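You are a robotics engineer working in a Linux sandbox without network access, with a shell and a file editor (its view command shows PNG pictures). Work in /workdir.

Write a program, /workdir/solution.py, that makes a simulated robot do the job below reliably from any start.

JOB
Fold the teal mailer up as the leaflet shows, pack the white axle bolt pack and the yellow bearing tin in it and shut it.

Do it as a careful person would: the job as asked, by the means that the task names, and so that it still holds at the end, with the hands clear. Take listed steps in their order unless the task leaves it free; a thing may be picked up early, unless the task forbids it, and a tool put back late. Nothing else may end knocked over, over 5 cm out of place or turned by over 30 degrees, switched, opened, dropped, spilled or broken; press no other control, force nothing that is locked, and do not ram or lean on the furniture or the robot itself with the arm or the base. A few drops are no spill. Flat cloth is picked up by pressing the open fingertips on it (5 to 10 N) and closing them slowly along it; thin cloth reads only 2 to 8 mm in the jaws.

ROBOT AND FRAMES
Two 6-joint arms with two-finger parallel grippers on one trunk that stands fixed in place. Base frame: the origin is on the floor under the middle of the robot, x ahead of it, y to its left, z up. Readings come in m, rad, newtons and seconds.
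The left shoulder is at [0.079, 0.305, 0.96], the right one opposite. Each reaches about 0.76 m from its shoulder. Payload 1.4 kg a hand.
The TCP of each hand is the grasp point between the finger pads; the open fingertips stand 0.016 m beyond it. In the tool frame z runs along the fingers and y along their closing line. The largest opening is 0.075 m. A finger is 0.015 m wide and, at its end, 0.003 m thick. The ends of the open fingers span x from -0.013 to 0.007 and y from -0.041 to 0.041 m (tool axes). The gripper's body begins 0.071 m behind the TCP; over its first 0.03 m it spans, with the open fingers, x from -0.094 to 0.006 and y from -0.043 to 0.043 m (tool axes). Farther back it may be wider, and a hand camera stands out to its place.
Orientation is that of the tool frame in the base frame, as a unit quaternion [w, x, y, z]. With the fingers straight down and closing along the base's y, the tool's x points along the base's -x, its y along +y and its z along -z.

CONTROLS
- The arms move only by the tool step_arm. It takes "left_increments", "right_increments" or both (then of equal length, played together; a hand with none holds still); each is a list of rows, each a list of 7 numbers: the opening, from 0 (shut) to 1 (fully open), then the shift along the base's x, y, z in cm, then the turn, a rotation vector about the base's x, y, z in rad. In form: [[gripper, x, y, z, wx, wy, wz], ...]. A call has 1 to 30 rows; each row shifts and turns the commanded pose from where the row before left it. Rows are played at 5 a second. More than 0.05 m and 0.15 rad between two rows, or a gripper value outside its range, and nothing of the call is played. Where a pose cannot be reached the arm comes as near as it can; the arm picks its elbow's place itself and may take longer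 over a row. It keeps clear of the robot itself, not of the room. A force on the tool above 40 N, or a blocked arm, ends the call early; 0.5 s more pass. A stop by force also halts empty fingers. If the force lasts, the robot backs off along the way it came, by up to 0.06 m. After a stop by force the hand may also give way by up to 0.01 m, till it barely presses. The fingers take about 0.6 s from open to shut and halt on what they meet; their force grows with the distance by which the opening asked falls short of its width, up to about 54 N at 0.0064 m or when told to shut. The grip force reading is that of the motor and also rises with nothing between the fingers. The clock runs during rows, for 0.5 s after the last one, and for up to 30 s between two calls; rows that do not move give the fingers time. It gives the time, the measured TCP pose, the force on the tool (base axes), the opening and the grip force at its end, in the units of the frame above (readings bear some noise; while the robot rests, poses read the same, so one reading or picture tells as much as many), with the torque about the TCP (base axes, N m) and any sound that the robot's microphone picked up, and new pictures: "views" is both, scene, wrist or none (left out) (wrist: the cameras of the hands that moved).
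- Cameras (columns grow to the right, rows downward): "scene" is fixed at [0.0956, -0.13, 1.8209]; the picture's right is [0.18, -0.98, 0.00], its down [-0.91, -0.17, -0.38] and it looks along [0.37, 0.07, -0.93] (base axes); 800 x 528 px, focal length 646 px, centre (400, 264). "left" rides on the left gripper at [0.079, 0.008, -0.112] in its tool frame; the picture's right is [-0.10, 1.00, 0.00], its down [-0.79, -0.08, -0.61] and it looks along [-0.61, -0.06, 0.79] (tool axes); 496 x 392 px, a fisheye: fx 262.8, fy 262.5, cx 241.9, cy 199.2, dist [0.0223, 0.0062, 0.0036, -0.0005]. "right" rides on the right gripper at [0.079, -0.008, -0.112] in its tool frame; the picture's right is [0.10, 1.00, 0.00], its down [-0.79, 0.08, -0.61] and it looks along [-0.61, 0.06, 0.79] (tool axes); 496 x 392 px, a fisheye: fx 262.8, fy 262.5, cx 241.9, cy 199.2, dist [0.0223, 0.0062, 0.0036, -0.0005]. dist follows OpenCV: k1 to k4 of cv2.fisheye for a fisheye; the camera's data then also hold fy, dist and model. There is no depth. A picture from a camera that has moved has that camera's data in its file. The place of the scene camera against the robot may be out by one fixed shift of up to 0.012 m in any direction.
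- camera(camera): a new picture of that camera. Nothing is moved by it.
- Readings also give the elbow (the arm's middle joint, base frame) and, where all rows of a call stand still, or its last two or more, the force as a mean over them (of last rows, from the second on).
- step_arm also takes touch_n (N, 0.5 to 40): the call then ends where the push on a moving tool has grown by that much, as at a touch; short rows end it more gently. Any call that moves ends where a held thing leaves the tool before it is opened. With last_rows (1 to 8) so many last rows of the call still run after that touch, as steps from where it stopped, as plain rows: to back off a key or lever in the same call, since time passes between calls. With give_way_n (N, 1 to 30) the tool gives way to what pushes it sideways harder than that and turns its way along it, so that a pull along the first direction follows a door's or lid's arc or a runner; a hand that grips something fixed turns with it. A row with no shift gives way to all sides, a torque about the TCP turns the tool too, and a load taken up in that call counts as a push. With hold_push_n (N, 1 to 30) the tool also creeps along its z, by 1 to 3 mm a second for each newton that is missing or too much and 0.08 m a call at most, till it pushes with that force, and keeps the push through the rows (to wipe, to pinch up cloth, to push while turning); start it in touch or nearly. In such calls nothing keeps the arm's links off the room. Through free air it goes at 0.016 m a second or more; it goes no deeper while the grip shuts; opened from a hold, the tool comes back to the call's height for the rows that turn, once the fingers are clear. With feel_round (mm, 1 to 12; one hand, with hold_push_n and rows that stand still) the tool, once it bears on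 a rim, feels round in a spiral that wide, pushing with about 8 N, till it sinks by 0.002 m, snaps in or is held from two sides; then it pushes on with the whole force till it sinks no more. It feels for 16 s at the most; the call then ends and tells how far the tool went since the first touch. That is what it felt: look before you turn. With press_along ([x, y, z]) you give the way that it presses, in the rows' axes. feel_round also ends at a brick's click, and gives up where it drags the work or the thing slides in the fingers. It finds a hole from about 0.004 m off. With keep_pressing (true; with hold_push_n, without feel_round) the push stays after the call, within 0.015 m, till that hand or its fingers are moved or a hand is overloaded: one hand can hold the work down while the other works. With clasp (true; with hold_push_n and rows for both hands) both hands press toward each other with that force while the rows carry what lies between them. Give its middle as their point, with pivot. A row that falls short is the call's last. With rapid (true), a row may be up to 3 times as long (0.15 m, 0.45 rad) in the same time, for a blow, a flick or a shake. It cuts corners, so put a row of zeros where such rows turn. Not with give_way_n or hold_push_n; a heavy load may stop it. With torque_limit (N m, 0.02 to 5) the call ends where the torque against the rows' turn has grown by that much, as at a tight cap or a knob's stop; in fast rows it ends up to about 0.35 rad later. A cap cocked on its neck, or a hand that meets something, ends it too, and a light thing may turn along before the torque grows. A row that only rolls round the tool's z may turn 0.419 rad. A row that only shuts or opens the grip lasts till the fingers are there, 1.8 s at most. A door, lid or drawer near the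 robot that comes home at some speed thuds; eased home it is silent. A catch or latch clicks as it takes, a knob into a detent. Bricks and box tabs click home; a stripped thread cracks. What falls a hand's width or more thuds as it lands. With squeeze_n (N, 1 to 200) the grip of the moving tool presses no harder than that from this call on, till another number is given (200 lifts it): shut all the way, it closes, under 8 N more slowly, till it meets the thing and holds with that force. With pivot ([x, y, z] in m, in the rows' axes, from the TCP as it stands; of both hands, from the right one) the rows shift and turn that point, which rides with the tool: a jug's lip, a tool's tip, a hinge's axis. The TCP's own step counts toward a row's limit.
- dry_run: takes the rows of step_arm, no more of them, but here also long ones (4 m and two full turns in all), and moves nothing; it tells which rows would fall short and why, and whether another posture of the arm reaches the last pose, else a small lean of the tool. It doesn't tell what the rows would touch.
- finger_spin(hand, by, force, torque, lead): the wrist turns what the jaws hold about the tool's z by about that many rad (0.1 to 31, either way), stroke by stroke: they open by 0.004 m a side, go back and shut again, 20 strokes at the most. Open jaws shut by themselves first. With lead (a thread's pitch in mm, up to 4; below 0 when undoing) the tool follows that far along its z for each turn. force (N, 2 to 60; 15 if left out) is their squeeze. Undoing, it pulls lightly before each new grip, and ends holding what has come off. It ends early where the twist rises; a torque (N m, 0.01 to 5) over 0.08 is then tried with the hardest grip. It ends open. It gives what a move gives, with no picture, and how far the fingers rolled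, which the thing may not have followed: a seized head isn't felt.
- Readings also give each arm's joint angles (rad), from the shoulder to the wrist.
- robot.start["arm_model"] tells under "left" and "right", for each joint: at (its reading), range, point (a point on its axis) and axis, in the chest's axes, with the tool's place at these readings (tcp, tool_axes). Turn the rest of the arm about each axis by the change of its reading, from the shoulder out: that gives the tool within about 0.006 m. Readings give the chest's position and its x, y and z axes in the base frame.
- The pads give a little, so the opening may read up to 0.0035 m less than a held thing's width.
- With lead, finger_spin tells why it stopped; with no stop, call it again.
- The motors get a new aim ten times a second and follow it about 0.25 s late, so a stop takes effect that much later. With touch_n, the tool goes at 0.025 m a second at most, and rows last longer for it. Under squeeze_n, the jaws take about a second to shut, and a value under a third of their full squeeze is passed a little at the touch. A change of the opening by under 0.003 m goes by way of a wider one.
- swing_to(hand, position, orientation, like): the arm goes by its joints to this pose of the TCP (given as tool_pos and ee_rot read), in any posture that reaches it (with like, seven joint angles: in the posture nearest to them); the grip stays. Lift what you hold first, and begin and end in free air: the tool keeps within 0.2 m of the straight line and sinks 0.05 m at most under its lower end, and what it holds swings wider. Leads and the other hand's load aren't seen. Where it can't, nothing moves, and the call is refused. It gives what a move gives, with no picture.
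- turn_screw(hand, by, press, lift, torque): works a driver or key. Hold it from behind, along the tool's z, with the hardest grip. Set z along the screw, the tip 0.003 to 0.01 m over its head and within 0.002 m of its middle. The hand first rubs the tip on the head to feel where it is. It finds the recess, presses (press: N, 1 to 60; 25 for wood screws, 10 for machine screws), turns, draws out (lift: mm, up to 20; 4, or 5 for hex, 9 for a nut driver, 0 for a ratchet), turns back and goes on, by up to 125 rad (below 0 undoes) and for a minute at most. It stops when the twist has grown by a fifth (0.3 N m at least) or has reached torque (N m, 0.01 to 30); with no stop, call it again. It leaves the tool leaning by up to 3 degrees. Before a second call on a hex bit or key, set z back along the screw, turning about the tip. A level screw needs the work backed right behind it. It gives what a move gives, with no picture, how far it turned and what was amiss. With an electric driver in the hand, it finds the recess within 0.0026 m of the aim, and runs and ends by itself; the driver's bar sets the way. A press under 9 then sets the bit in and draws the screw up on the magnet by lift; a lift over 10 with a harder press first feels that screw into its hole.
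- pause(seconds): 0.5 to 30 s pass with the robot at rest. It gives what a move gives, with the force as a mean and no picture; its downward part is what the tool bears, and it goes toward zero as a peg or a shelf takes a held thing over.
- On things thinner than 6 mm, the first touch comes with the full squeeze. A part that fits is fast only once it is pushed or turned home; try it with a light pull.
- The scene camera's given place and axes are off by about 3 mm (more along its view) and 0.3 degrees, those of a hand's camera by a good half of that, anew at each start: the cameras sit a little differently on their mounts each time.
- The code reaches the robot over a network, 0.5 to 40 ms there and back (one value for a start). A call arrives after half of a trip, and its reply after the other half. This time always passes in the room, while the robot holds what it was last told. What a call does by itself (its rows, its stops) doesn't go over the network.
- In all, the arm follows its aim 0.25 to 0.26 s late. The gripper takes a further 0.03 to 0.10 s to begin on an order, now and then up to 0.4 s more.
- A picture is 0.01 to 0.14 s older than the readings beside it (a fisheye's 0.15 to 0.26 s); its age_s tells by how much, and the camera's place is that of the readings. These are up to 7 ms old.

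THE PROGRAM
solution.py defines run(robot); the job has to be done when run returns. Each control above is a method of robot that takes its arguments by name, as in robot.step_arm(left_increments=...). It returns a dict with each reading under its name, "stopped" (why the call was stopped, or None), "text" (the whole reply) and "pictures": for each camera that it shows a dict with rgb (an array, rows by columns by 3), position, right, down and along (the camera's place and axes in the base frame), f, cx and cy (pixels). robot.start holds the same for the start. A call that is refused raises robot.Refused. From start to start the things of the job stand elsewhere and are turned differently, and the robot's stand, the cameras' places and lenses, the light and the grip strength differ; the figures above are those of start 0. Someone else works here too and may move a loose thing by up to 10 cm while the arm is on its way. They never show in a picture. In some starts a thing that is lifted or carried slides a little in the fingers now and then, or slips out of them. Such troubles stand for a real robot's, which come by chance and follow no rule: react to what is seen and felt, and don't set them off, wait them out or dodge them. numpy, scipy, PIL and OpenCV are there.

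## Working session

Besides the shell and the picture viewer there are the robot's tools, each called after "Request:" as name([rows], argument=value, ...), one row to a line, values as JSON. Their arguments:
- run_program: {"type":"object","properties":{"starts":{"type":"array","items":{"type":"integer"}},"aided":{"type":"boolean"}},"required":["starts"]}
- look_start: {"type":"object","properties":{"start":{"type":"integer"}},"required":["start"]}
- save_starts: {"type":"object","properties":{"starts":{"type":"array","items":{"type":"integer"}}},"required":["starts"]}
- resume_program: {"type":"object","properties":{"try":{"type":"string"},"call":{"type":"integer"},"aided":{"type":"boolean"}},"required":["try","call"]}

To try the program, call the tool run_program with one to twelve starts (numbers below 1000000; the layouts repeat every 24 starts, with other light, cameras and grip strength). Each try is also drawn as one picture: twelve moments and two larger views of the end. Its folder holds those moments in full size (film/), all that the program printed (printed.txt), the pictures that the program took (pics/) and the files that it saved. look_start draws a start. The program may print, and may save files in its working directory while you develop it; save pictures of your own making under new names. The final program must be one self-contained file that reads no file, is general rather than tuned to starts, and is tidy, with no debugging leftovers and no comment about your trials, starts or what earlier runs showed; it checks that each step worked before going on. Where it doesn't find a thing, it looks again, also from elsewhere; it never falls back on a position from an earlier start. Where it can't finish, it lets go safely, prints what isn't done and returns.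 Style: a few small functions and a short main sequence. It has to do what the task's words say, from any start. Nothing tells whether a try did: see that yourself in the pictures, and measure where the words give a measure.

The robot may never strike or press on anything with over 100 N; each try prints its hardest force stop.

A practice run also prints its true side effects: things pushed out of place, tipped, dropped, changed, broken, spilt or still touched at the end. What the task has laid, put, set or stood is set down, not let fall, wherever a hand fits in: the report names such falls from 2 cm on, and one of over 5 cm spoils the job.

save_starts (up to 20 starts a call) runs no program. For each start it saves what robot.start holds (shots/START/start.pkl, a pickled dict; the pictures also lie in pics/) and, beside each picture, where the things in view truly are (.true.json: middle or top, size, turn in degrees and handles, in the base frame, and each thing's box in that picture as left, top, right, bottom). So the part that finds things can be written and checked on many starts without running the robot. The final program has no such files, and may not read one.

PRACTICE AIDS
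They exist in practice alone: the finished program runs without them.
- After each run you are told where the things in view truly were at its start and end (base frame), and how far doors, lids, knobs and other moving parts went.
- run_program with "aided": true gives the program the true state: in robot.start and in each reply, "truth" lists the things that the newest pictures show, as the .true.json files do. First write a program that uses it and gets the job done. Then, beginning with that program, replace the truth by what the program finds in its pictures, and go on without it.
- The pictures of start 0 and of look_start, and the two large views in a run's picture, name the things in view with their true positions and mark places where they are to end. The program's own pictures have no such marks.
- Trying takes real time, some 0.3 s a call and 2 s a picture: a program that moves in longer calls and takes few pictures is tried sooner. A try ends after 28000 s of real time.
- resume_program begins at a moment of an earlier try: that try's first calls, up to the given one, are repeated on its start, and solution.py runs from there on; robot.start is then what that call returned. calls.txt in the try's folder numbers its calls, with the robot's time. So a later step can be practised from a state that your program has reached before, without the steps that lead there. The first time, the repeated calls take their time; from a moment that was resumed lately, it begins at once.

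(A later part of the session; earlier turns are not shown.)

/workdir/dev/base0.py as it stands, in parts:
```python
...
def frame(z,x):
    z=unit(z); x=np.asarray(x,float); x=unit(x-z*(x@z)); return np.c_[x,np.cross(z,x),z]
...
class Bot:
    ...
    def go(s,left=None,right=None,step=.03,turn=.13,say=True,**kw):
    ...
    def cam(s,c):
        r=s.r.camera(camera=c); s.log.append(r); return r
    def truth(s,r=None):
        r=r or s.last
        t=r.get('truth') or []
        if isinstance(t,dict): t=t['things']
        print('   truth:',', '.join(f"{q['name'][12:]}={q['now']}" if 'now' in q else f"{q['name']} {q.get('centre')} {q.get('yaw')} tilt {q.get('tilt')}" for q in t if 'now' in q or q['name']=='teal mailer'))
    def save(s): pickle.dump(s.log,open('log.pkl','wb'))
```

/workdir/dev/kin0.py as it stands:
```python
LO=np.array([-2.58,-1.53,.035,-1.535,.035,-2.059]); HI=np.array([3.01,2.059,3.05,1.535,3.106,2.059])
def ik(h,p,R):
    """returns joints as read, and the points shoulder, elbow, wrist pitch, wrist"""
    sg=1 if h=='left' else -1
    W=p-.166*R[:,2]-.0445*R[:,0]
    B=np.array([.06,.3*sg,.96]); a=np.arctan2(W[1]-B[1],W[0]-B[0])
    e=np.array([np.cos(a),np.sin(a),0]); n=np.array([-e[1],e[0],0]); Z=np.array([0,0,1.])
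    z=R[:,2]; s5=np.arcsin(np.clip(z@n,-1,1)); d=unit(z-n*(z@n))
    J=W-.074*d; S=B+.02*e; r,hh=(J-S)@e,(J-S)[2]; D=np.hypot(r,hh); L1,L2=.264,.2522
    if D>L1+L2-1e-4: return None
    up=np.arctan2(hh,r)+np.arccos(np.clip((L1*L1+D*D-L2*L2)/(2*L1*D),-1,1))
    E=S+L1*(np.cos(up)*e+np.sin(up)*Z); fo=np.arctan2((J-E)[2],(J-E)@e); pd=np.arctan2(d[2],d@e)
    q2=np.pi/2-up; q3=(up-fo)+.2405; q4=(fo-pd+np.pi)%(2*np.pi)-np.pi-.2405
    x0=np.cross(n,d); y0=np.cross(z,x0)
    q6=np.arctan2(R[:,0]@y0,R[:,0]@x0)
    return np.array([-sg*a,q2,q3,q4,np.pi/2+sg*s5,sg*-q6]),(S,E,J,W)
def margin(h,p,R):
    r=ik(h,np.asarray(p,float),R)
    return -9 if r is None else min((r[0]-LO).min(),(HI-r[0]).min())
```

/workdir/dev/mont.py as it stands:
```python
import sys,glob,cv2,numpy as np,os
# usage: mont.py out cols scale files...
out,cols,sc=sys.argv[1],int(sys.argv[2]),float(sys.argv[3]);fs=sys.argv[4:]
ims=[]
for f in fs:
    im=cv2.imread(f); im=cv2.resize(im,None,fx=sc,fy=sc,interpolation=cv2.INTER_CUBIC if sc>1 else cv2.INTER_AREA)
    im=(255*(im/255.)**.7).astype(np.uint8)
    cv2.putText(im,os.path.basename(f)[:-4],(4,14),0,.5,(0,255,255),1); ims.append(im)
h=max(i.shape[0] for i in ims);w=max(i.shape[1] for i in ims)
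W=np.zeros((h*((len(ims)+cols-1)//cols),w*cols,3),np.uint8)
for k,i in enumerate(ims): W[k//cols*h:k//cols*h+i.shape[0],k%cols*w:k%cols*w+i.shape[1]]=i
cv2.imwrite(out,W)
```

Request:
resume_program(try="006_start4", call=15, aided=true)

```text
start 4: the program ran to its end; ended at 41 s after 10 calls; force stops 0; side effects: mailer is still touched; picture: runs/007_start4/film.png
truly, at the start (base frame, m): teal mailer middle [0.408, -0.007, 0.741], turned -87.0 degrees; white axle bolt pack middle [0.44, -0.298, 0.751], turned -17.0 degrees; teal mailer inside top [0.412, -0.006, 0.743], turned -87.0 degrees; yellow bearing tin middle [0.468, 0.393, 0.75], turned 156.0 degrees; teal mailer right front ear middle [0.325, -0.133, 0.741], turned to -0.0 degrees (shut 90.0, open 0.0); teal mailer left inner wall middle [0.398, 0.186, 0.741], turned to 0.0 degrees (shut 90.0, open 0.0); teal mailer front wall middle [0.318, -0.011, 0.741], turned to 0.0 degrees (shut 90.0, open 0.0); teal mailer left wall top middle [0.4, 0.154, 0.741], turned to 0.0 degrees (shut 90.0, open 0.0); teal mailer left front ear middle [0.313, 0.111, 0.741], turned to -0.0 degrees (shut 90.0, open 0.0); teal mailer left outer wall middle [0.402, 0.121, 0.741], turned to 0.0 degrees (shut 90.0, open 0.0); teal mailer right outer wall middle [0.415, -0.134, 0.741], turned to 0.0 degrees (shut 90.0, open 0.0); teal mailer right wall top middle [0.417, -0.167, 0.741], turned to 0.0 degrees (shut 90.0, open 0.0); teal mailer right inner wall middle [0.418, -0.199, 0.741], turned to 0.0 degrees (shut 90.0, open 0.0); teal mailer left back ear middle [0.492, 0.12, 0.741], turned to 0.0 degrees (shut 90.0, open 0.0); teal mailer right back ear middle [0.504, -0.124, 0.741], turned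 to 0.0 degrees (shut 90.0, open 0.0); teal mailer back wall middle [0.499, -0.002, 0.741], turned to -0.0 degrees (shut 90.0, open 0.0)
truly, at the end (base frame, m): teal mailer middle [0.411, -0.014, 0.741], turned -87.0 degrees; white axle bolt pack middle [0.44, -0.298, 0.751], turned -17.0 degrees; teal mailer inside top [0.415, -0.014, 0.743], turned -87.0 degrees; yellow bearing tin middle [0.468, 0.393, 0.75], turned 156.0 degrees; teal mailer right inner wall middle [0.422, -0.207, 0.744], turned to -1.3 degrees (shut 90.0, open 0.0); teal mailer right wall top middle [0.42, -0.175, 0.742], turned to 4.7 degrees (shut 90.0, open 0.0); teal mailer back wall middle [0.502, -0.009, 0.741], turned to 0.0 degrees (shut 90.0, open 0.0); teal mailer right outer wall middle [0.418, -0.142, 0.741], turned to 0.0 degrees (shut 90.0, open 0.0); teal mailer front wall middle [0.321, -0.019, 0.742], turned to 0.1 degrees (shut 90.0, open 0.0); teal mailer right back ear middle [0.508, -0.131, 0.742], turned to 0.0 degrees (shut 90.0, open 0.0); teal mailer right front ear middle [0.329, -0.141, 0.742], turned to 0.0 degrees (shut 90.0, open 0.0); teal mailer left outer wall middle [0.404, 0.114, 0.742], turned to 0.1 degrees (shut 90.0, open 0.0); teal mailer left back ear middle [0.494, 0.113, 0.742], turned to 0.0 degrees (shut 90.0, open 0.0); teal mailer lid middle [0.592, -0.004, 0.742], turned to -0.0 degrees (shut 90.0, open 0.0); teal mailer left front ear middle [0.315, 0.103, 0.742], turned to -0.0 degrees (shut 90.0, open 0.0); teal mailer right lid wing middle [0.599, -0.113, 0.742], turned to 0.0 degrees (shut 90.0, open 0.0)
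truly, parts that move: teal mailer right front ear turns from 90 (shut) to 0 (open) degrees: -0 at the start, -0 to -0 on the way, 0 at the end; teal mailer left inner wall turns from 90 (shut) to 0 (open) degrees: 0 at the start, 0 to 0 on the way, 0 at the end; teal mailer front wall turns from 90 (shut) to 0 (open) degrees: 0 at the start, 0 to 0.1 on the way, 0.1 at the end; teal mailer left wall top turns from 90 (shut) to 0 (open) degrees: 0 at the start, 0 to 0 on the way, 0 at the end; teal mailer left front ear turns from 90 (shut) to 0 (open) degrees: -0 at the start, -0 to -0 on the way, -0 at the end; teal mailer left outer wall turns from 90 (shut) to 0 (open) degrees: 0 at the start, 0 to 0.1 on the way, 0.1 at the end; teal mailer right outer wall turns from 90 (shut) to 0 (open) degrees: 0 at the start, 0 to 6.3 on the way, 0 at the end; teal mailer right wall top turns from 90 (shut) to 0 (open) degrees: 0 at the start, 0 to 14.6 on the way, 4.7 at the end
right lid wing=0.0
t=24.0 r cmd [ 0.4166 -0.1718  0.815 ] err mm [ 0.1 -2.8 -0.8] deg [-0.6 -0.  -0.3] F [-1.5, -0.2, -0.9] w 0.0 q [0.31, 0.71, 0.0, 1.53, 0.9, 1.58, 0.26]
   truth: teal mailer [0.411, -0.014, 0.741] -87.0 tilt 0, right wall top=4.7, right outer wall=0.0, right inner wall=-1.3, back wall=0.0, front wall=0.1, right front ear=0.0, right back ear=0.0, left outer wall=0.1, left back ear=0.0, lid=-0.0, left front ear=-0.0, right lid wing=0.0
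t=25.1 r cmd [ 0.4159 -0.1568  0.815 ] err mm [ 1.1 -2.6  0.6] deg [-0.4 -0.4 -0.3] F [-5.4, -4.1, 0.5] w 0.0 q [0.35, 0.72, 0.0, 1.51, 0.91, 1.58, 0.3]
   truth: teal mailer [0.411, -0.014, 0.741] -87.0 tilt 0, right outer wall=0.0, right wall top=4.7, right inner wall=-1.3, back wall=0.0, front wall=0.1, right front ear=0.0, right back ear=0.0, left outer wall=0.1, left back ear=0.0, lid=-0.0, left front ear=-0.0, right lid wing=0.0
t=26.5 r cmd [ 0.4151 -0.1418  0.81  ] err mm [-0.6 -3.6  1.1] deg [-0.5 -0.1 -0.3] F [-2.5, -2.0, 1.1] w 0.0 q [0.38, 0.74, 0.0, 1.49, 0.91, 1.58, 0.33]
   truth: teal mailer [0.411, -0.014, 0.741] -87.0 tilt 0, right outer wall=0.0, right wall top=4.7, right inner wall=-1.3, back wall=0.0, front wall=0.1, right front ear=0.0, right back ear=0.0, left outer wall=0.1, left back ear=0.0, lid=-0.0, left front ear=-0.0, right lid wing=0.0
t=27.8 r cmd [ 0.4143 -0.1268  0.8   ] err mm [-1.  -4.2  2.1] deg [-0.6 -0.  -0.3] F [-0.4, -0.7, 0.3] w 0.0 q [0.41, 0.78, 0.0, 1.47, 0.9, 1.58, 0.36]
   truth: teal mailer [0.411, -0.014, 0.741] -87.0 tilt 0, right outer wall=0.0, right wall top=4.7, back wall=0.0, right inner wall=-1.3, front wall=0.1, right front ear=0.0, right back ear=0.0, left outer wall=0.1, left back ear=0.0, lid=-0.0, left front ear=-0.0, right lid wing=0.0
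t=30.3 r cmd [ 0.4195 -0.2267  0.8   ] err mm [-1.2 -0.3 -1.6] deg [-0.7  0.3 -0.3] F [3.0, 1.0, 0.1] w 0.0 q [0.19, 0.7, 0.0, 1.62, 0.83, 1.58, 0.14]
   truth: teal mailer [0.411, -0.014, 0.741] -87.0 tilt 0, right inner wall=-1.3, right wall top=4.7, back wall=0.0, right outer wall=0.0, front wall=0.1, right back ear=0.0, right front ear=0.0, left outer wall=0.1, left back ear=0.0, lid=-0.0, left front ear=-0.0, right lid wing=0.0
   truth: teal mailer [0.411, -0.014, 0.741] -87.0 tilt 0, right inner wall=-1.3, right wall top=4.7, back wall=0.0, right outer wall=0.0, front wall=0.1, right back ear=0.0, right front ear=0.0, left outer wall=0.1, left back ear=0.0, lid=-0.0, left front ear=-0.0, right lid wing=0.0
```

```bash
cd /workdir; P=$(ls -d runs/* | tail -1); cut -c1-140 $P/printed.txt | head -20; python3 dev/mont.py pics/a.png 3 1 $(ls $P/pics/*right.png | tail -9)
```

```text
/workdir/runs/007_start4 True
t=20.7 r cmd [ 0.4181 -0.1997  0.788 ] err mm [  2.9 -31.2  -1.7] deg [-6.1 -0.4 -0. ] F [0.4, -6.6, 0.3] w 0.0 q [0.22, 0.74, 0.0, 1.61, 0.
   truth: teal mailer [0.411, -0.014, 0.741] -87.0 tilt 0, right inner wall=9.6, right wall top=10.1, right outer wall=4.1, back wall=0.0, f
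t=21.8 r cmd [ 0.4178 -0.1947  0.8   ] err mm [  2.9 -30.6  -0.7] deg [-6.1 -0.5 -0. ] F [0.1, -4.9, 0.3] w 0.0 q [0.23, 0.72, 0.0, 1.59, 0.
   truth: teal mailer [0.411, -0.014, 0.741] -87.0 tilt 0, right inner wall=14.0, right wall top=14.6, right outer wall=6.3, back wall=0.0, 
t=22.9 r cmd [ 0.4173 -0.1848  0.81  ] err mm [-2.6 -2.3 -3. ] deg [-0.9  0.4  0.2] F [-0.5, -0.8, -0.9] w 0.0 q [0.29, 0.71, 0.0, 1.57, 0.8
   truth: teal mailer [0.411, -0.014, 0.741] -87.0 tilt 0, right wall top=4.6, right inner wall=-1.3, right outer wall=0.0, back wall=0.0, f
t=24.0 r cmd [ 0.4166 -0.1718  0.815 ] err mm [ 0.1 -2.8 -0.8] deg [-0.6 -0.  -0.3] F [-1.5, -0.2, -0.9] w 0.0 q [0.31, 0.71, 0.0, 1.53, 0.9
   truth: teal mailer [0.411, -0.014, 0.741] -87.0 tilt 0, right wall top=4.7, right outer wall=0.0, right inner wall=-1.3, back wall=0.0, f
t=25.1 r cmd [ 0.4159 -0.1568  0.815 ] err mm [ 1.1 -2.6  0.6] deg [-0.4 -0.4 -0.3] F [-5.4, -4.1, 0.5] w 0.0 q [0.35, 0.72, 0.0, 1.51, 0.91
   truth: teal mailer [0.411, -0.014, 0.741] -87.0 tilt 0, right outer wall=0.0, right wall top=4.7, right inner wall=-1.3, back wall=0.0, f
t=26.5 r cmd [ 0.4151 -0.1418  0.81  ] err mm [-0.6 -3.6  1.1] deg [-0.5 -0.1 -0.3] F [-2.5, -2.0, 1.1] w 0.0 q [0.38, 0.74, 0.0, 1.49, 0.91
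   truth: teal mailer [0.411, -0.014, 0.741] -87.0 tilt 0, right outer wall=0.0, right wall top=4.7, right inner wall=-1.3, back wall=0.0, f
t=27.8 r cmd [ 0.4143 -0.1268  0.8   ] err mm [-1.  -4.2  2.1] deg [-0.6 -0.  -0.3] F [-0.4, -0.7, 0.3] w 0.0 q [0.41, 0.78, 0.0, 1.47, 0.9,
   truth: teal mailer [0.411, -0.014, 0.741] -87.0 tilt 0, right outer wall=0.0, right wall top=4.7, back wall=0.0, right inner wall=-1.3, f
t=30.3 r cmd [ 0.4195 -0.2267  0.8   ] err mm [-1.2 -0.3 -1.6] deg [-0.7  0.3 -0.3] F [3.0, 1.0, 0.1] w 0.0 q [0.19, 0.7, 0.0, 1.62, 0.83, 1
   truth: teal mailer [0.411, -0.014, 0.741] -87.0 tilt 0, right inner wall=-1.3, right wall top=4.7, back wall=0.0, right outer wall=0.0, f
   truth: teal mailer [0.411, -0.014, 0.741] -87.0 tilt 0, right inner wall=-1.3, right wall top=4.7, back wall=0.0, right outer wall=0.0, f
```

View /workdir/pics/a.png

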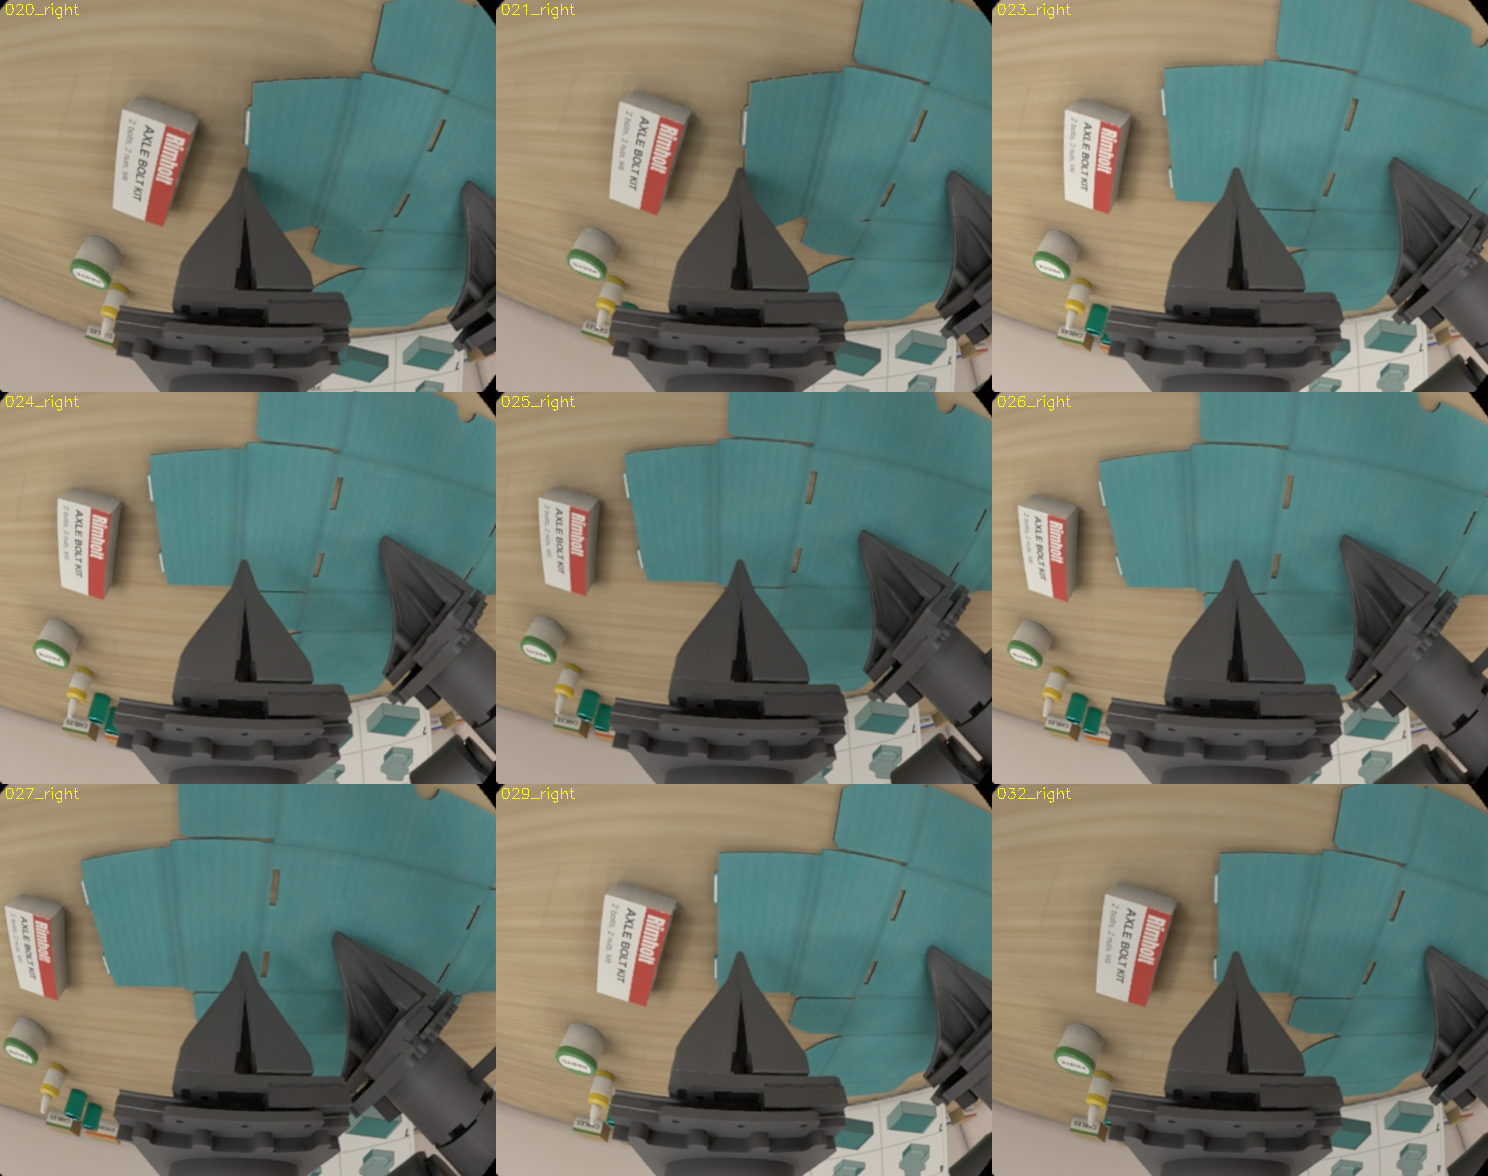

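```bash
cd /workdir; cat > dev/e4.py <<'E'
def run(robot):
    b=Bot(robot)
    a=np.radians(-87);B=np.array([[np.cos(a),-np.sin(a),0],[np.sin(a),np.cos(a),0],[0,0,1]]);O=np.array([.411,-.014,.74])
    P=lambda u,v,w: O+B@np.array([u,v,w])/1000
    U,V,W=B.T
    b.p['left']=np.array([.4101,-.0469,.73]);b.R['left']=frame(-W+.6*U,-V);b.p['right']=np.array([.4206,-.2467,.744]);b.R['right']=frame(-W,-V);b.g={'left':0,'right':0}
    R=frame(-W-1.0*U,-V)
    T=lambda u,v,w,R=R: (P(u,v,w)-.016*R[:,2],R)
    b.go(left=[(P(0,0,40),),(P(0,0,15),),(P(-5,0,-5),)],right=[(P(240,0,50),),T(232,0,30),T(232,0,8),T(232,0,-3)],step=.01,views='wrist')
    for u,z in((215,-3),(205,-3),(205,10),(200,20),(180,20),(150,20),(120,30),(100,35),(80,40),(65,35)):
        b.go(right=[T(u,0,z)],step=.005,views='wrist'); b.truth()
    b.go(right=[T(200,0,60)],step=.01,views='both'); b.truth()
    b.r.pause(seconds=10); b.truth(b.cam('right'))
    b.save()
E
cat dev/base0.py dev/kin0.py dev/e4.py > solution.py
```

```text
(no output)
```

Request:
resume_program(try="006_start4", call=9, aided=true)

```text
start 4: the program ran to its end; ended at 43 s after 14 calls; force stops 0; side effects: mailer is still touched; picture: runs/008_start4/film.png
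truly, at the start (base frame, m): teal mailer middle [0.408, -0.007, 0.741], turned -87.0 degrees; white axle bolt pack middle [0.44, -0.298, 0.751], turned -17.0 degrees; teal mailer inside top [0.412, -0.006, 0.743], turned -87.0 degrees; yellow bearing tin middle [0.468, 0.393, 0.75], turned 156.0 degrees; teal mailer right front ear middle [0.325, -0.133, 0.741], turned to -0.0 degrees (shut 90.0, open 0.0); teal mailer left inner wall middle [0.398, 0.186, 0.741], turned to 0.0 degrees (shut 90.0, open 0.0); teal mailer front wall middle [0.318, -0.011, 0.741], turned to 0.0 degrees (shut 90.0, open 0.0); teal mailer left wall top middle [0.4, 0.154, 0.741], turned to 0.0 degrees (shut 90.0, open 0.0); teal mailer left front ear middle [0.313, 0.111, 0.741], turned to -0.0 degrees (shut 90.0, open 0.0); teal mailer left outer wall middle [0.402, 0.121, 0.741], turned to 0.0 degrees (shut 90.0, open 0.0); teal mailer right outer wall middle [0.415, -0.134, 0.741], turned to 0.0 degrees (shut 90.0, open 0.0); teal mailer right wall top middle [0.417, -0.167, 0.741], turned to 0.0 degrees (shut 90.0, open 0.0); teal mailer right inner wall middle [0.418, -0.199, 0.741], turned to 0.0 degrees (shut 90.0, open 0.0); teal mailer left back ear middle [0.492, 0.12, 0.741], turned to 0.0 degrees (shut 90.0, open 0.0); teal mailer right back ear middle [0.504, -0.124, 0.741], turned to 0.0 degrees (shut 90.0, open 0.0); teal mailer back wall middle [0.499, -0.002, 0.741], turned to -0.0 degrees (shut 90.0, open 0.0)
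truly, at the end (base frame, m): teal mailer middle [0.408, -0.007, 0.741], turned -88.0 degrees; white axle bolt pack middle [0.44, -0.294, 0.751], turned -18.0 degrees; teal mailer inside top [0.412, -0.007, 0.743], turned -88.0 degrees; yellow bearing tin middle [0.468, 0.393, 0.75], turned 156.0 degrees; teal mailer right inner wall middle [0.416, -0.2, 0.742], turned to -0.0 degrees (shut 90.0, open 0.0); teal mailer back wall middle [0.499, -0.004, 0.741], turned to 0.0 degrees (shut 90.0, open 0.0); teal mailer right wall top middle [0.415, -0.168, 0.742], turned to -0.0 degrees (shut 90.0, open 0.0); teal mailer front wall middle [0.318, -0.011, 0.742], turned to 0.1 degrees (shut 90.0, open 0.0); teal mailer right outer wall middle [0.413, -0.135, 0.741], turned to 0.0 degrees (shut 90.0, open 0.0); teal mailer left outer wall middle [0.403, 0.12, 0.741], turned to 0.0 degrees (shut 90.0, open 0.0); teal mailer right back ear middle [0.503, -0.126, 0.742], turned to 0.0 degrees (shut 90.0, open 0.0); teal mailer right front ear middle [0.324, -0.133, 0.742], turned to 0.0 degrees (shut 90.0, open 0.0); teal mailer left back ear middle [0.493, 0.118, 0.742], turned to 0.0 degrees (shut 90.0, open 0.0); teal mailer left front ear middle [0.314, 0.111, 0.742], turned to -0.0 degrees (shut 90.0, open 0.0); teal mailer left wall top middle [0.402, 0.153, 0.742], turned to -0.0 degrees (shut 90.0, open 0.0); teal mailer lid middle [0.589, 0.0, 0.741], turned to -0.0 degrees (shut 90.0, open 0.0)
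truly, parts that move: teal mailer right front ear turns from 90 (shut) to 0 (open) degrees: -0 at the start, -0 to -0 on the way, 0 at the end; teal mailer left inner wall turns from 90 (shut) to 0 (open) degrees: 0 at the start, 0 to 0 on the way, 0 at the end; teal mailer front wall turns from 90 (shut) to 0 (open) degrees: 0 at the start, 0 to 0.1 on the way, 0.1 at the end; teal mailer left wall top turns from 90 (shut) to 0 (open) degrees: 0 at the start, 0 to 0 on the way, -0 at the end; teal mailer left front ear turns from 90 (shut) to 0 (open) degrees: -0 at the start, -0 to -0 on the way, -0 at the end; teal mailer left outer wall turns from 90 (shut) to 0 (open) degrees: 0 at the start, 0 to 0.1 on the way, 0 at the end; teal mailer right outer wall turns from 90 (shut) to 0 (open) degrees: 0 at the start, 0 to 0 on the way, 0 at the end; teal mailer right wall top turns from 90 (shut) to 0 (open) degrees: 0 at the start, 0 to 0 on the way, -0 at the end
 wall top=-0.0, lid=0.0
t=24.8 r cmd [ 0.4179 -0.1451  0.7813] err mm [-1.3 -2.2 -2.8] deg [0.1 0.1 0. ] F [1.4, -1.4, -0.6] w 0.0 q [0.09, 0.84, 0.0, 1.69, 0.57, 0.78, 0.05]
   truth: teal mailer [0.408, -0.007, 0.741] -88.0 tilt 0, right outer wall=0.0, right wall top=-0.0, right inner wall=-0.0, back wall=0.0, front wall=0.1, right front ear=0.0, right back ear=0.0, left outer wall=0.0, left back ear=0.0, left front ear=-0.0, left wall top=-0.0, lid=0.0
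t=26.3 r cmd [ 0.4168 -0.1252  0.7863] err mm [-0.8 -2.1 -1.5] deg [0.3 0.2 0.1] F [1.6, -0.4, 0.4] w 0.0 q [0.14, 0.82, 0.0, 1.7, 0.54, 0.78, 0.12]
   truth: teal mailer [0.408, -0.007, 0.741] -88.0 tilt 0, right outer wall=0.0, right wall top=-0.0, right inner wall=-0.0, back wall=0.0, front wall=0.1, right front ear=0.0, right back ear=0.0, left outer wall=0.0, left back ear=0.0, left front ear=-0.0, left wall top=-0.0, lid=0.0
t=27.8 r cmd [ 0.4158 -0.1052  0.7913] err mm [-1.5 -1.2 -1.7] deg [0.3 0.3 0.1] F [1.8, -1.0, -0.7] w 0.0 q [0.19, 0.81, 0.0, 1.71, 0.5, 0.79, 0.19]
   truth: teal mailer [0.408, -0.007, 0.741] -88.0 tilt 0, right outer wall=0.0, right wall top=-0.0, back wall=0.0, front wall=0.1, right front ear=0.0, right inner wall=-0.0, right back ear=0.0, left outer wall=0.0, left back ear=0.0, left front ear=-0.0, left wall top=-0.0, lid=0.0
t=29.1 r cmd [ 0.415  -0.0902  0.7863] err mm [ 0.1 -1.8  2.5] deg [ 0.4 -0.3  0.1] F [0.4, -0.5, 0.0] w 0.0 q [0.22, 0.81, 0.0, 1.71, 0.45, 0.79, 0.24]
   truth: teal mailer [0.408, -0.007, 0.741] -88.0 tilt 0, right outer wall=0.0, back wall=0.0, right wall top=-0.0, front wall=0.1, right back ear=0.0, right front ear=0.0, right inner wall=-0.0, left outer wall=0.0, left back ear=0.0, left front ear=-0.0, left wall top=-0.0, lid=0.0
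t=32.5 r cmd [ 0.4221 -0.225   0.8113] err mm [-2.   2.  -0.1] deg [ 0.1 -0.3  0.1] F [-1.6, 1.0, -0.3] w 0.0 q [-0.09, 0.81, 0.0, 1.58, 0.89, 0.79, -0.21]
   truth: teal mailer [0.408, -0.007, 0.741] -88.0 tilt 0, right inner wall=-0.0, back wall=0.0, right wall top=-0.0, front wall=0.1, right outer wall=0.0, left outer wall=0.0, right back ear=0.0, right front ear=0.0, left back ear=0.0, left front ear=-0.0, left wall top=-0.0, lid=0.0
   truth: teal mailer [0.408, -0.007, 0.741] -88.0 tilt 0, right inner wall=-0.0, back wall=0.0, right wall top=-0.0, front wall=0.1, right outer wall=0.0, left outer wall=0.0, right back ear=0.0, right front ear=0.0, left back ear=0.0, left front ear=-0.0, left wall top=-0.0, lid=-0.0
```

```bash
cd /workdir; P=$(ls -d runs/* | tail -1); sed 's/back wall.*//; s/teal mailer//' $P/printed.txt | cut -c1-120 | head -24; python3 dev/mont.py pics/a.png 4 .8 $(ls $P/pics/*right.png | tail -12)
```

```text
t=15.3 l cmd [ 0.4107 -0.009   0.735 ] err mm [ 0.1 -7.6 26.1] deg [-2.6  0.9 -0.5] F [-1.2, 1.2, 6.7] w 0.0002 q [0.52,
t=15.3 r cmd [ 0.4237 -0.257   0.7483] err mm [ 0.8  3.3 14.5] deg [ 1.7  0.  -0.5] F [-2.3, 0.8, 6.2] w 0.0 q [-0.17, 0
t=16.6 r cmd [ 0.4228 -0.24    0.7483] err mm [3.5 2.  9.1] deg [ 1.7 -0.5 -0.8] F [0.4, -1.6, 3.6] w 0.0 q [-0.14, 0.98
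   truth:  [0.408, -0.007, 0.741] -88.0 tilt 0, right inner wall=-0.0, right wall top=-0.0, 
t=17.5 r cmd [ 0.4223 -0.23    0.7483] err mm [ 3.7 -3.5  7.1] deg [ 1.4 -0.5 -0.9] F [1.5, -3.9, 2.0] w 0.0 q [-0.13, 0
   truth:  [0.408, -0.007, 0.741] -88.0 tilt 0, right inner wall=-0.0, right wall top=-0.0, 
t=18.7 r cmd [ 0.4223 -0.23    0.7613] err mm [ 0.2 -1.3 -1.2] deg [ 0.7 -0.1 -0.3] F [1.2, -0.1, -1.1] w 0.0 q [-0.12, 
   truth:  [0.408, -0.007, 0.741] -88.0 tilt 0, right inner wall=-0.0, right wall top=-0.0, 
t=19.8 r cmd [ 0.4221 -0.225   0.7713] err mm [ 0.7  0.1 -1.3] deg [ 0.5 -0.4  0.1] F [2.2, -0.3, -0.9] w 0.0 q [-0.1, 0
   truth:  [0.408, -0.007, 0.741] -88.0 tilt 0, right inner wall=-0.0, right wall top=-0.0, 
t=21.1 r cmd [ 0.421  -0.2051  0.7713] err mm [-0.9 -1.7 -0.7] deg [0.3 0.1 0. ] F [2.0, -0.6, -0.1] w 0.0 q [-0.05, 0.9
   truth:  [0.408, -0.007, 0.741] -88.0 tilt 0, right inner wall=-0.0, right wall top=-0.0, right outer wall=0.0, 
t=22.8 r cmd [ 0.4194 -0.1751  0.7713] err mm [-0.3 -1.8 -1.5] deg [0.  0.2 0.1] F [2.4, 0.1, 0.4] w 0.0 q [0.02, 0.88, 
   truth:  [0.408, -0.007, 0.741] -88.0 tilt 0, right wall top=-0.0, right inner wall=-0.0, right outer wall=0.0, 
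t=24.8 r cmd [ 0.4179 -0.1451  0.7813] err mm [-1.3 -2.2 -2.8] deg [0.1 0.1 0. ] F [1.4, -1.4, -0.6] w 0.0 q [0.09, 0.84
   truth:  [0.408, -0.007, 0.741] -88.0 tilt 0, right outer wall=0.0, right wall top=-0.0, right inner wall=-0.0, 
t=26.3 r cmd [ 0.4168 -0.1252  0.7863] err mm [-0.8 -2.1 -1.5] deg [0.3 0.2 0.1] F [1.6, -0.4, 0.4] w 0.0 q [0.14, 0.82,
   truth:  [0.408, -0.007, 0.741] -88.0 tilt 0, right outer wall=0.0, right wall top=-0.0, right inner wall=-0.0, 
t=27.8 r cmd [ 0.4158 -0.1052  0.7913] err mm [-1.5 -1.2 -1.7] deg [0.3 0.3 0.1] F [1.8, -1.0, -0.7] w 0.0 q [0.19, 0.81
   truth:  [0.408, -0.007, 0.741] -88.0 tilt 0, right outer wall=0.0, right wall top=-0.0, 
t=29.1 r cmd [ 0.415  -0.0902  0.7863] err mm [ 0.1 -1.8  2.5] deg [ 0.4 -0.3  0.1] F [0.4, -0.5, 0.0] w 0.0 q [0.22, 0.
   truth:  [0.408, -0.007, 0.741] -88.0 tilt 0, right outer wall=0.0, 
t=32.5 r cmd [ 0.4221 -0.225   0.8113] err mm [-2.   2.  -0.1] deg [ 0.1 -0.3  0.1] F [-1.6, 1.0, -0.3] w 0.0 q [-0.09, 
   truth:  [0.408, -0.007, 0.741] -88.0 tilt 0, right inner wall=-0.0, 
```

View /workdir/pics/a.png

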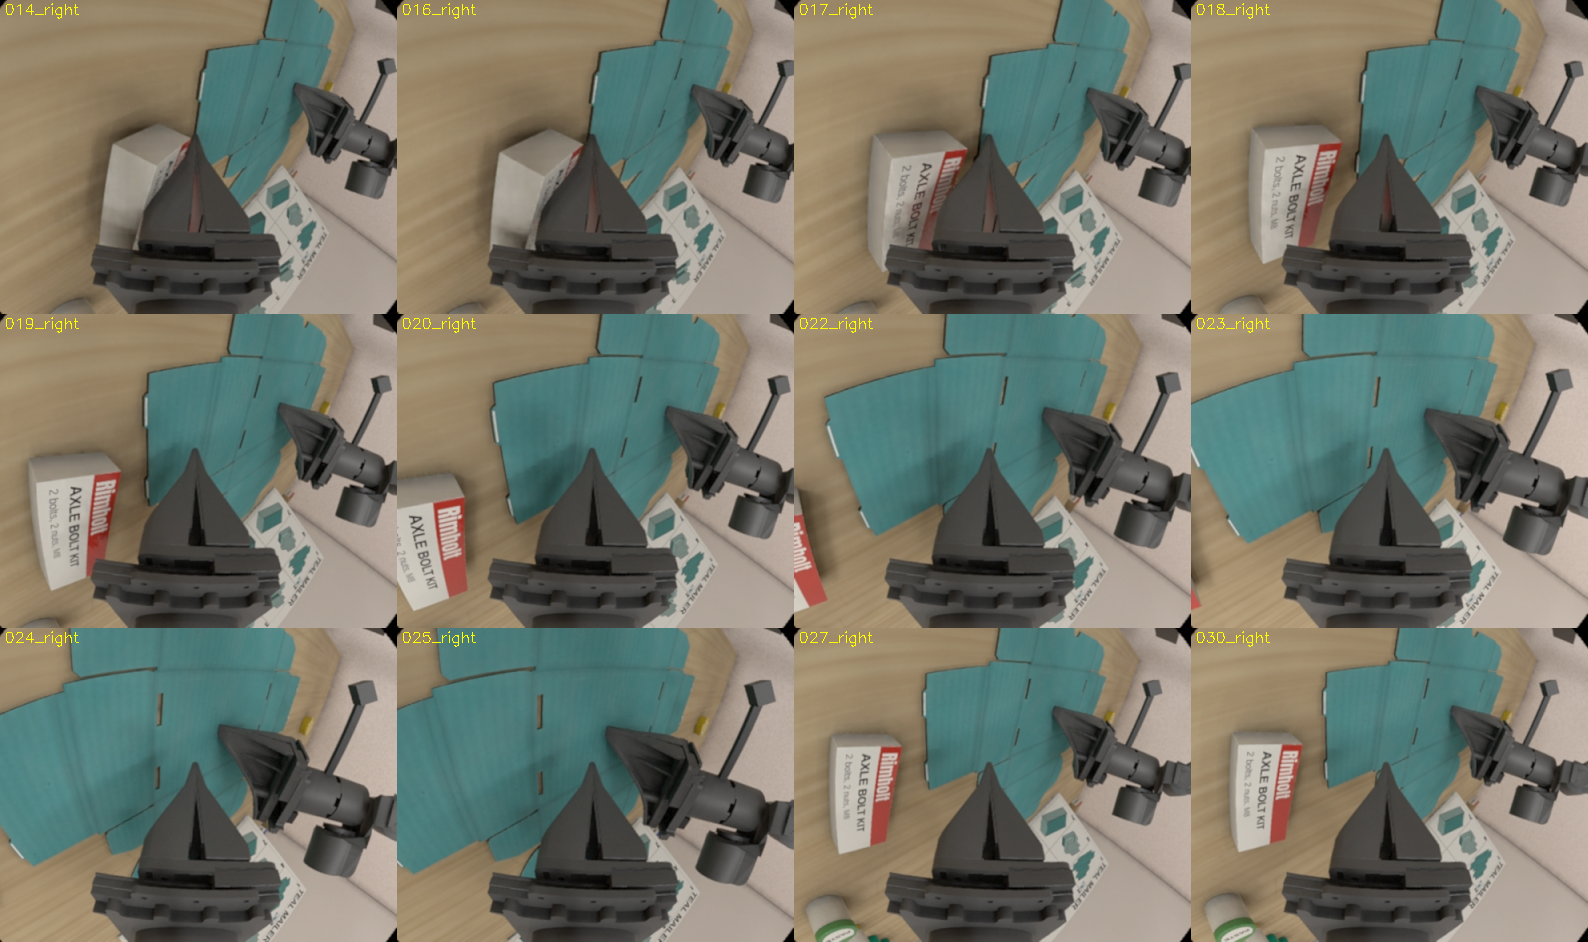

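```bash
cd /workdir; cat > dev/e4.py <<'E'
def run(robot):
    b=Bot(robot)
    a=np.radians(-87);B=np.array([[np.cos(a),-np.sin(a),0],[np.sin(a),np.cos(a),0],[0,0,1]]);O=np.array([.408,-.007,.74])
    P=lambda u,v,w: O+B@np.array([u,v,w])/1000
    U,V,W=B.T
    R=frame(-W+1.0*U,-V); RH=frame(-W-.3*U,-V)
    T=lambda u,v,w,R=R: (P(u,v,w)-.016*R[:,2],R,0)
    b.go(right=[T(20,0,100,RH),T(20,0,30,RH)],left=[T(-235,0,100),T(-235,0,30)])
    b.go(right=[T(20,0,5,RH),T(20,0,-22,RH)],left=[T(-235,0,8),T(-235,0,-3)],step=.01,views='wrist')
    for u,z in((-215,-3),(-205,-3),(-205,10),(-200,20),(-180,20),(-150,20),(-120,30),(-100,35),(-80,40),(-65,35)):
        b.go(left=[T(u,0,z)],step=.005,views='wrist'); b.truth()
    b.go(left=[T(-200,0,60)],step=.01,views='both'); b.truth()
    b.r.pause(seconds=10); b.truth(b.cam('left'))
    b.save()
E
cat dev/base0.py dev/kin0.py dev/e4.py > solution.py
```

```text
(no output)
```

Request:
run_program(starts=[4], aided=true)

```text
start 4: the program ran to its end; ended at 32 s after 15 calls; force stops 0; side effects: mailer is still touched; picture: runs/009_start4/film.png
truly, at the start (base frame, m): teal mailer middle [0.408, -0.007, 0.741], turned -87.0 degrees; white axle bolt pack middle [0.44, -0.298, 0.751], turned -17.0 degrees; teal mailer inside top [0.412, -0.006, 0.743], turned -87.0 degrees; yellow bearing tin middle [0.468, 0.393, 0.75], turned 156.0 degrees; teal mailer right front ear middle [0.325, -0.133, 0.741], turned to -0.0 degrees (shut 90.0, open 0.0); teal mailer left inner wall middle [0.398, 0.186, 0.741], turned to 0.0 degrees (shut 90.0, open 0.0); teal mailer front wall middle [0.318, -0.011, 0.741], turned to 0.0 degrees (shut 90.0, open 0.0); teal mailer left wall top middle [0.4, 0.154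, 0.741], turned to 0.0 degrees (shut 90.0, open 0.0); teal mailer left front ear middle [0.313, 0.111, 0.741], turned to -0.0 degrees (shut 90.0, open 0.0); teal mailer left outer wall middle [0.402, 0.121, 0.741], turned to 0.0 degrees (shut 90.0, open 0.0); teal mailer right outer wall middle [0.415, -0.134, 0.741], turned to 0.0 degrees (shut 90.0, open 0.0); teal mailer right wall top middle [0.417, -0.167, 0.741], turned to 0.0 degrees (shut 90.0, open 0.0); teal mailer right inner wall middle [0.418, -0.199, 0.741], turned to 0.0 degrees (shut 90.0, open 0.0); teal mailer left back ear middle [0.492, 0.12, 0.741], turned to 0.0 degrees (shut 90.0, open 0.0); teal mailer right back ear middle [0.504, -0.124, 0.741], turned to 0.0 degrees (shut 90.0, open 0.0); teal mailer back wall middle [0.499, -0.002, 0.741], turned to -0.0 degrees (shut 90.0, open 0.0)
truly, at the end (base frame, m): teal mailer middle [0.409, -0.006, 0.741], turned -87.0 degrees; white axle bolt pack middle [0.44, -0.298, 0.751], turned -17.0 degrees; teal mailer inside top [0.413, -0.006, 0.743], turned -87.0 degrees; yellow bearing tin middle [0.468, 0.393, 0.75], turned 156.0 degrees; teal mailer left inner wall middle [0.399, 0.186, 0.742], turned to 0.5 degrees (shut 90.0, open 0.0); teal mailer left wall top middle [0.4, 0.154, 0.742], turned to 0.4 degrees (shut 90.0, open 0.0); teal mailer front wall middle [0.318, -0.011, 0.742], turned to 0.0 degrees (shut 90.0, open 0.0); teal mailer back wall middle [0.5, -0.002, 0.741], turned to 0.0 degrees (shut 90.0, open 0.0); teal mailer left outer wall middle [0.402, 0.121, 0.742], turned to 0.1 degrees (shut 90.0, open 0.0); teal mailer right outer wall middle [0.415, -0.134, 0.741], turned to 0.0 degrees (shut 90.0, open 0.0); teal mailer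 left front ear middle [0.313, 0.111, 0.742], turned to 0.0 degrees (shut 90.0, open 0.0); teal mailer right back ear middle [0.504, -0.124, 0.741], turned to 0.0 degrees (shut 90.0, open 0.0); teal mailer right front ear middle [0.325, -0.133, 0.742], turned to 0.0 degrees (shut 90.0, open 0.0); teal mailer left back ear middle [0.492, 0.12, 0.741], turned to 0.0 degrees (shut 90.0, open 0.0); teal mailer right wall top middle [0.417, -0.167, 0.742], turned to -0.0 degrees (shut 90.0, open 0.0); teal mailer right inner wall middle [0.418, -0.199, 0.742], turned to -0.0 degrees (shut 90.0, open 0.0)
truly, parts that move: teal mailer right front ear turns from 90 (shut) to 0 (open) degrees: -0 at the start, -0 to -0 on the way, 0 at the end; teal mailer left inner wall turns from 90 (shut) to 0 (open) degrees: 0 at the start, 0 to 0.5 on the way, 0.5 at the end; teal mailer front wall turns from 90 (shut) to 0 (open) degrees: 0 at the start, 0 to 0 on the way, 0 at the end; teal mailer left wall top turns from 90 (shut) to 0 (open) degrees: 0 at the start, 0 to 0.5 on the way, 0.4 at the end; teal mailer left front ear turns from 90 (shut) to 0 (open) degrees: -0 at the start, -0 to -0 on the way, 0 at the end; teal mailer left outer wall turns from 90 (shut) to 0 (open) degrees: 0 at the start, 0 to 0.1 on the way, 0.1 at the end; teal mailer right outer wall turns from 90 (shut) to 0 (open) degrees: 0 at the start, 0 to 0 on the way, 0 at the end; teal mailer right wall top turns from 90 (shut) to 0 (open) degrees: 0 at the start, 0 to 0 on the way, -0 at the end
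[-1.7  0.8 -3.2] deg [-0.1  0.8 -0.1] F [-0.3, 0.8, -0.4] w 0.0002 q [0.14, 0.75, 0.0, 1.89, 0.32, 0.8, 0.27]
   truth: teal mailer [0.408, -0.007, 0.741] -87.0 tilt 0, left outer wall=0.1, left wall top=0.4, left inner wall=0.5, front wall=0.0, left front ear=0.0, back wall=0.0, left back ear=0.0, right outer wall=0.0, right back ear=0.0, right front ear=0.0, right wall top=-0.0, right inner wall=-0.0
t=15.3 l cmd [0.4022 0.1042 0.7863] err mm [-3.6  0.9 -3.8] deg [ 0.1  1.  -0.2] F [-2.9, 0.4, -0.2] w 0.0002 q [0.2, 0.74, 0.0, 1.89, 0.29, 0.81, 0.34]
   truth: teal mailer [0.408, -0.007, 0.741] -87.0 tilt 0, left outer wall=0.1, left wall top=0.4, left inner wall=0.5, left front ear=0.0, front wall=0.0, back wall=0.0, left back ear=0.0, right outer wall=0.0, right back ear=0.0, right front ear=0.0, right wall top=-0.0, right inner wall=-0.0
t=16.8 l cmd [0.4032 0.0842 0.7913] err mm [-2.1  1.1 -3.2] deg [ 0.1  0.9 -0.2] F [-0.3, 1.0, -1.4] w 0.0002 q [0.24, 0.73, 0.0, 1.88, 0.27, 0.82, 0.41]
   truth: teal mailer [0.409, -0.007, 0.741] -87.0 tilt 0, left outer wall=0.1, left wall top=0.4, front wall=0.0, back wall=0.0, left front ear=0.0, left back ear=0.0, left inner wall=0.5, right outer wall=0.0, right back ear=0.0, right front ear=0.0, right wall top=-0.0, right inner wall=-0.0
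t=18.1 l cmd [0.404  0.0692 0.7863] err mm [0.2 1.2 0.9] deg [-0.2  0.2 -0.1] F [-1.1, 0.5, 1.0] w 0.0002 q [0.28, 0.74, 0.0, 1.86, 0.23, 0.84, 0.45]
   truth: teal mailer [0.409, -0.007, 0.741] -87.0 tilt 0, left outer wall=0.1, left wall top=0.4, front wall=0.0, back wall=0.0, left back ear=0.0, left front ear=0.0, right outer wall=0.0, left inner wall=0.5, right back ear=0.0, right front ear=0.0, right wall top=-0.0, right inner wall=-0.0
t=21.5 l cmd [0.3969 0.204  0.8113] err mm [-1.7 -0.7 -2.4] deg [ 0.4  0.6 -0. ] F [-0.9, -0.8, -2.9] w 0.0002 q [-0.06, 0.68, 0.0, 1.84, 0.64, 0.79, -0.01]
   truth: teal mailer [0.409, -0.007, 0.741] -87.0 tilt 0, left inner wall=0.5, left wall top=0.4, front wall=0.0, back wall=0.0, left outer wall=0.1, right outer wall=0.0, left front ear=0.0, right back ear=0.0, right front ear=0.0, left back ear=0.0, right wall top=-0.0, right inner wall=-0.0
   truth: teal mailer [0.409, -0.006, 0.741] -87.0 tilt 0, left inner wall=0.5, left wall top=0.4, front wall=0.0, back wall=0.0, left outer wall=0.1, right outer wall=0.0, left front ear=0.0, right back ear=0.0, right front ear=0.0, left back ear=0.0, right wall top=-0.0, right inner wall=-0.0
```

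```bash
cd /workdir; P=$(ls -d runs/* | tail -1); sed 's/back wall.*//; s/teal mailer//' $P/printed.txt | cut -c1-120 | head -18; python3 dev/mont.py pics/a.png 4 .8 $(ls $P/pics/*left.png | tail -12)
```

```text
t=2.5 l cmd [0.3951 0.239  0.7813] err mm [2.9 0.6 2.3] deg [ 0.4 -0.2 -0.2] F [-0.4, -0.6, 1.6] w 0.0002 q [-0.16, 0.77
t=2.5 r cmd [ 0.4093 -0.0316  0.7853] err mm [ 1.6 -0.4  3.7] deg [-0.  -0.3 -0.4] F [0.4, 0.4, 0.6] w 0.0 q [0.51, 0.85
t=4.3 l cmd [0.3951 0.239  0.7483] err mm [1.9 0.2 6.4] deg [ 0.1 -0.  -0.1] F [-2.0, 0.1, 3.2] w 0.0002 q [-0.16, 0.85,
t=4.3 r cmd [ 0.4093 -0.0316  0.7333] err mm [ 1.6  2.  22.9] deg [ 1.1  0.1 -0.4] F [-0.9, -2.7, 7.9] w 0.0 q [0.51, 0.
t=5.6 l cmd [0.3962 0.219  0.7483] err mm [ 4.7 10.4  6.3] deg [0.5 0.1 1.1] F [0.7, 7.0, 5.7] w 0.0002 q [-0.13, 0.84, 
   truth:  [0.408, -0.006, 0.741] -87.0 tilt 0, left inner wall=-0.0, left wall top=-0.0, front wall=0.0, 
t=6.5 l cmd [0.3967 0.209  0.7483] err mm [ 5.1 16.9  6.6] deg [1.  0.3 1.9] F [-0.3, 10.0, 5.7] w 0.0002 q [-0.12, 0.83
   truth:  [0.408, -0.006, 0.741] -87.0 tilt 0, left inner wall=-0.0, left wall top=-0.0, front wall=0.0, 
t=7.7 l cmd [0.3967 0.209  0.7613] err mm [ 4.5 16.6 -5.3] deg [ 2.3 -0.2  1.3] F [2.4, 7.1, 0.3] w 0.0002 q [-0.11, 0.8
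   truth:  [0.408, -0.006, 0.741] -87.0 tilt 0, left inner wall=-0.0, left wall top=-0.0, front wall=0.0, 
t=8.8 l cmd [0.3969 0.204  0.7713] err mm [ 1.5  4.1 -4.8] deg [ 1.4 -0.5 -0.4] F [0.8, 1.2, -0.6] w 0.0002 q [-0.06, 0.
   truth:  [0.408, -0.007, 0.741] -87.0 tilt 0, left inner wall=0.5, left wall top=0.5, left outer wall=0.1, front wall=
t=10.1 l cmd [0.398  0.1841 0.7713] err mm [ 0.7  2.6 -3.3] deg [ 0.9  0.4 -0. ] F [0.1, -0.1, 0.3] w 0.0002 q [-0.01, 0
   truth:  [0.408, -0.007, 0.741] -87.0 tilt 0, left inner wall=0.5, left wall top=0.4, left outer wall=0.1, front wall=
t=11.8 l cmd [0.3996 0.1541 0.7713] err mm [ 0.7  2.3 -2.5] deg [ 0.4  0.4 -0. ] F [3.6, 1.2, -1.5] w 0.0002 q [0.07, 0.
   truth:  [0.408, -0.007, 0.741] -87.0 tilt 0, left wall top=0.4, left inner wall=0.5, left outer wall=0.1, front wall=
t=13.7 l cmd [0.4011 0.1241 0.7813] err mm [-1.7  0.8 -3.2] deg [-0.1  0.8 -0.1] F [-0.3, 0.8, -0.4] w 0.0002 q [0.14, 0
   truth:  [0.408, -0.007, 0.741] -87.0 tilt 0, left outer wall=0.1, left wall top=0.4, left inner wall=0.5, front wall=
```

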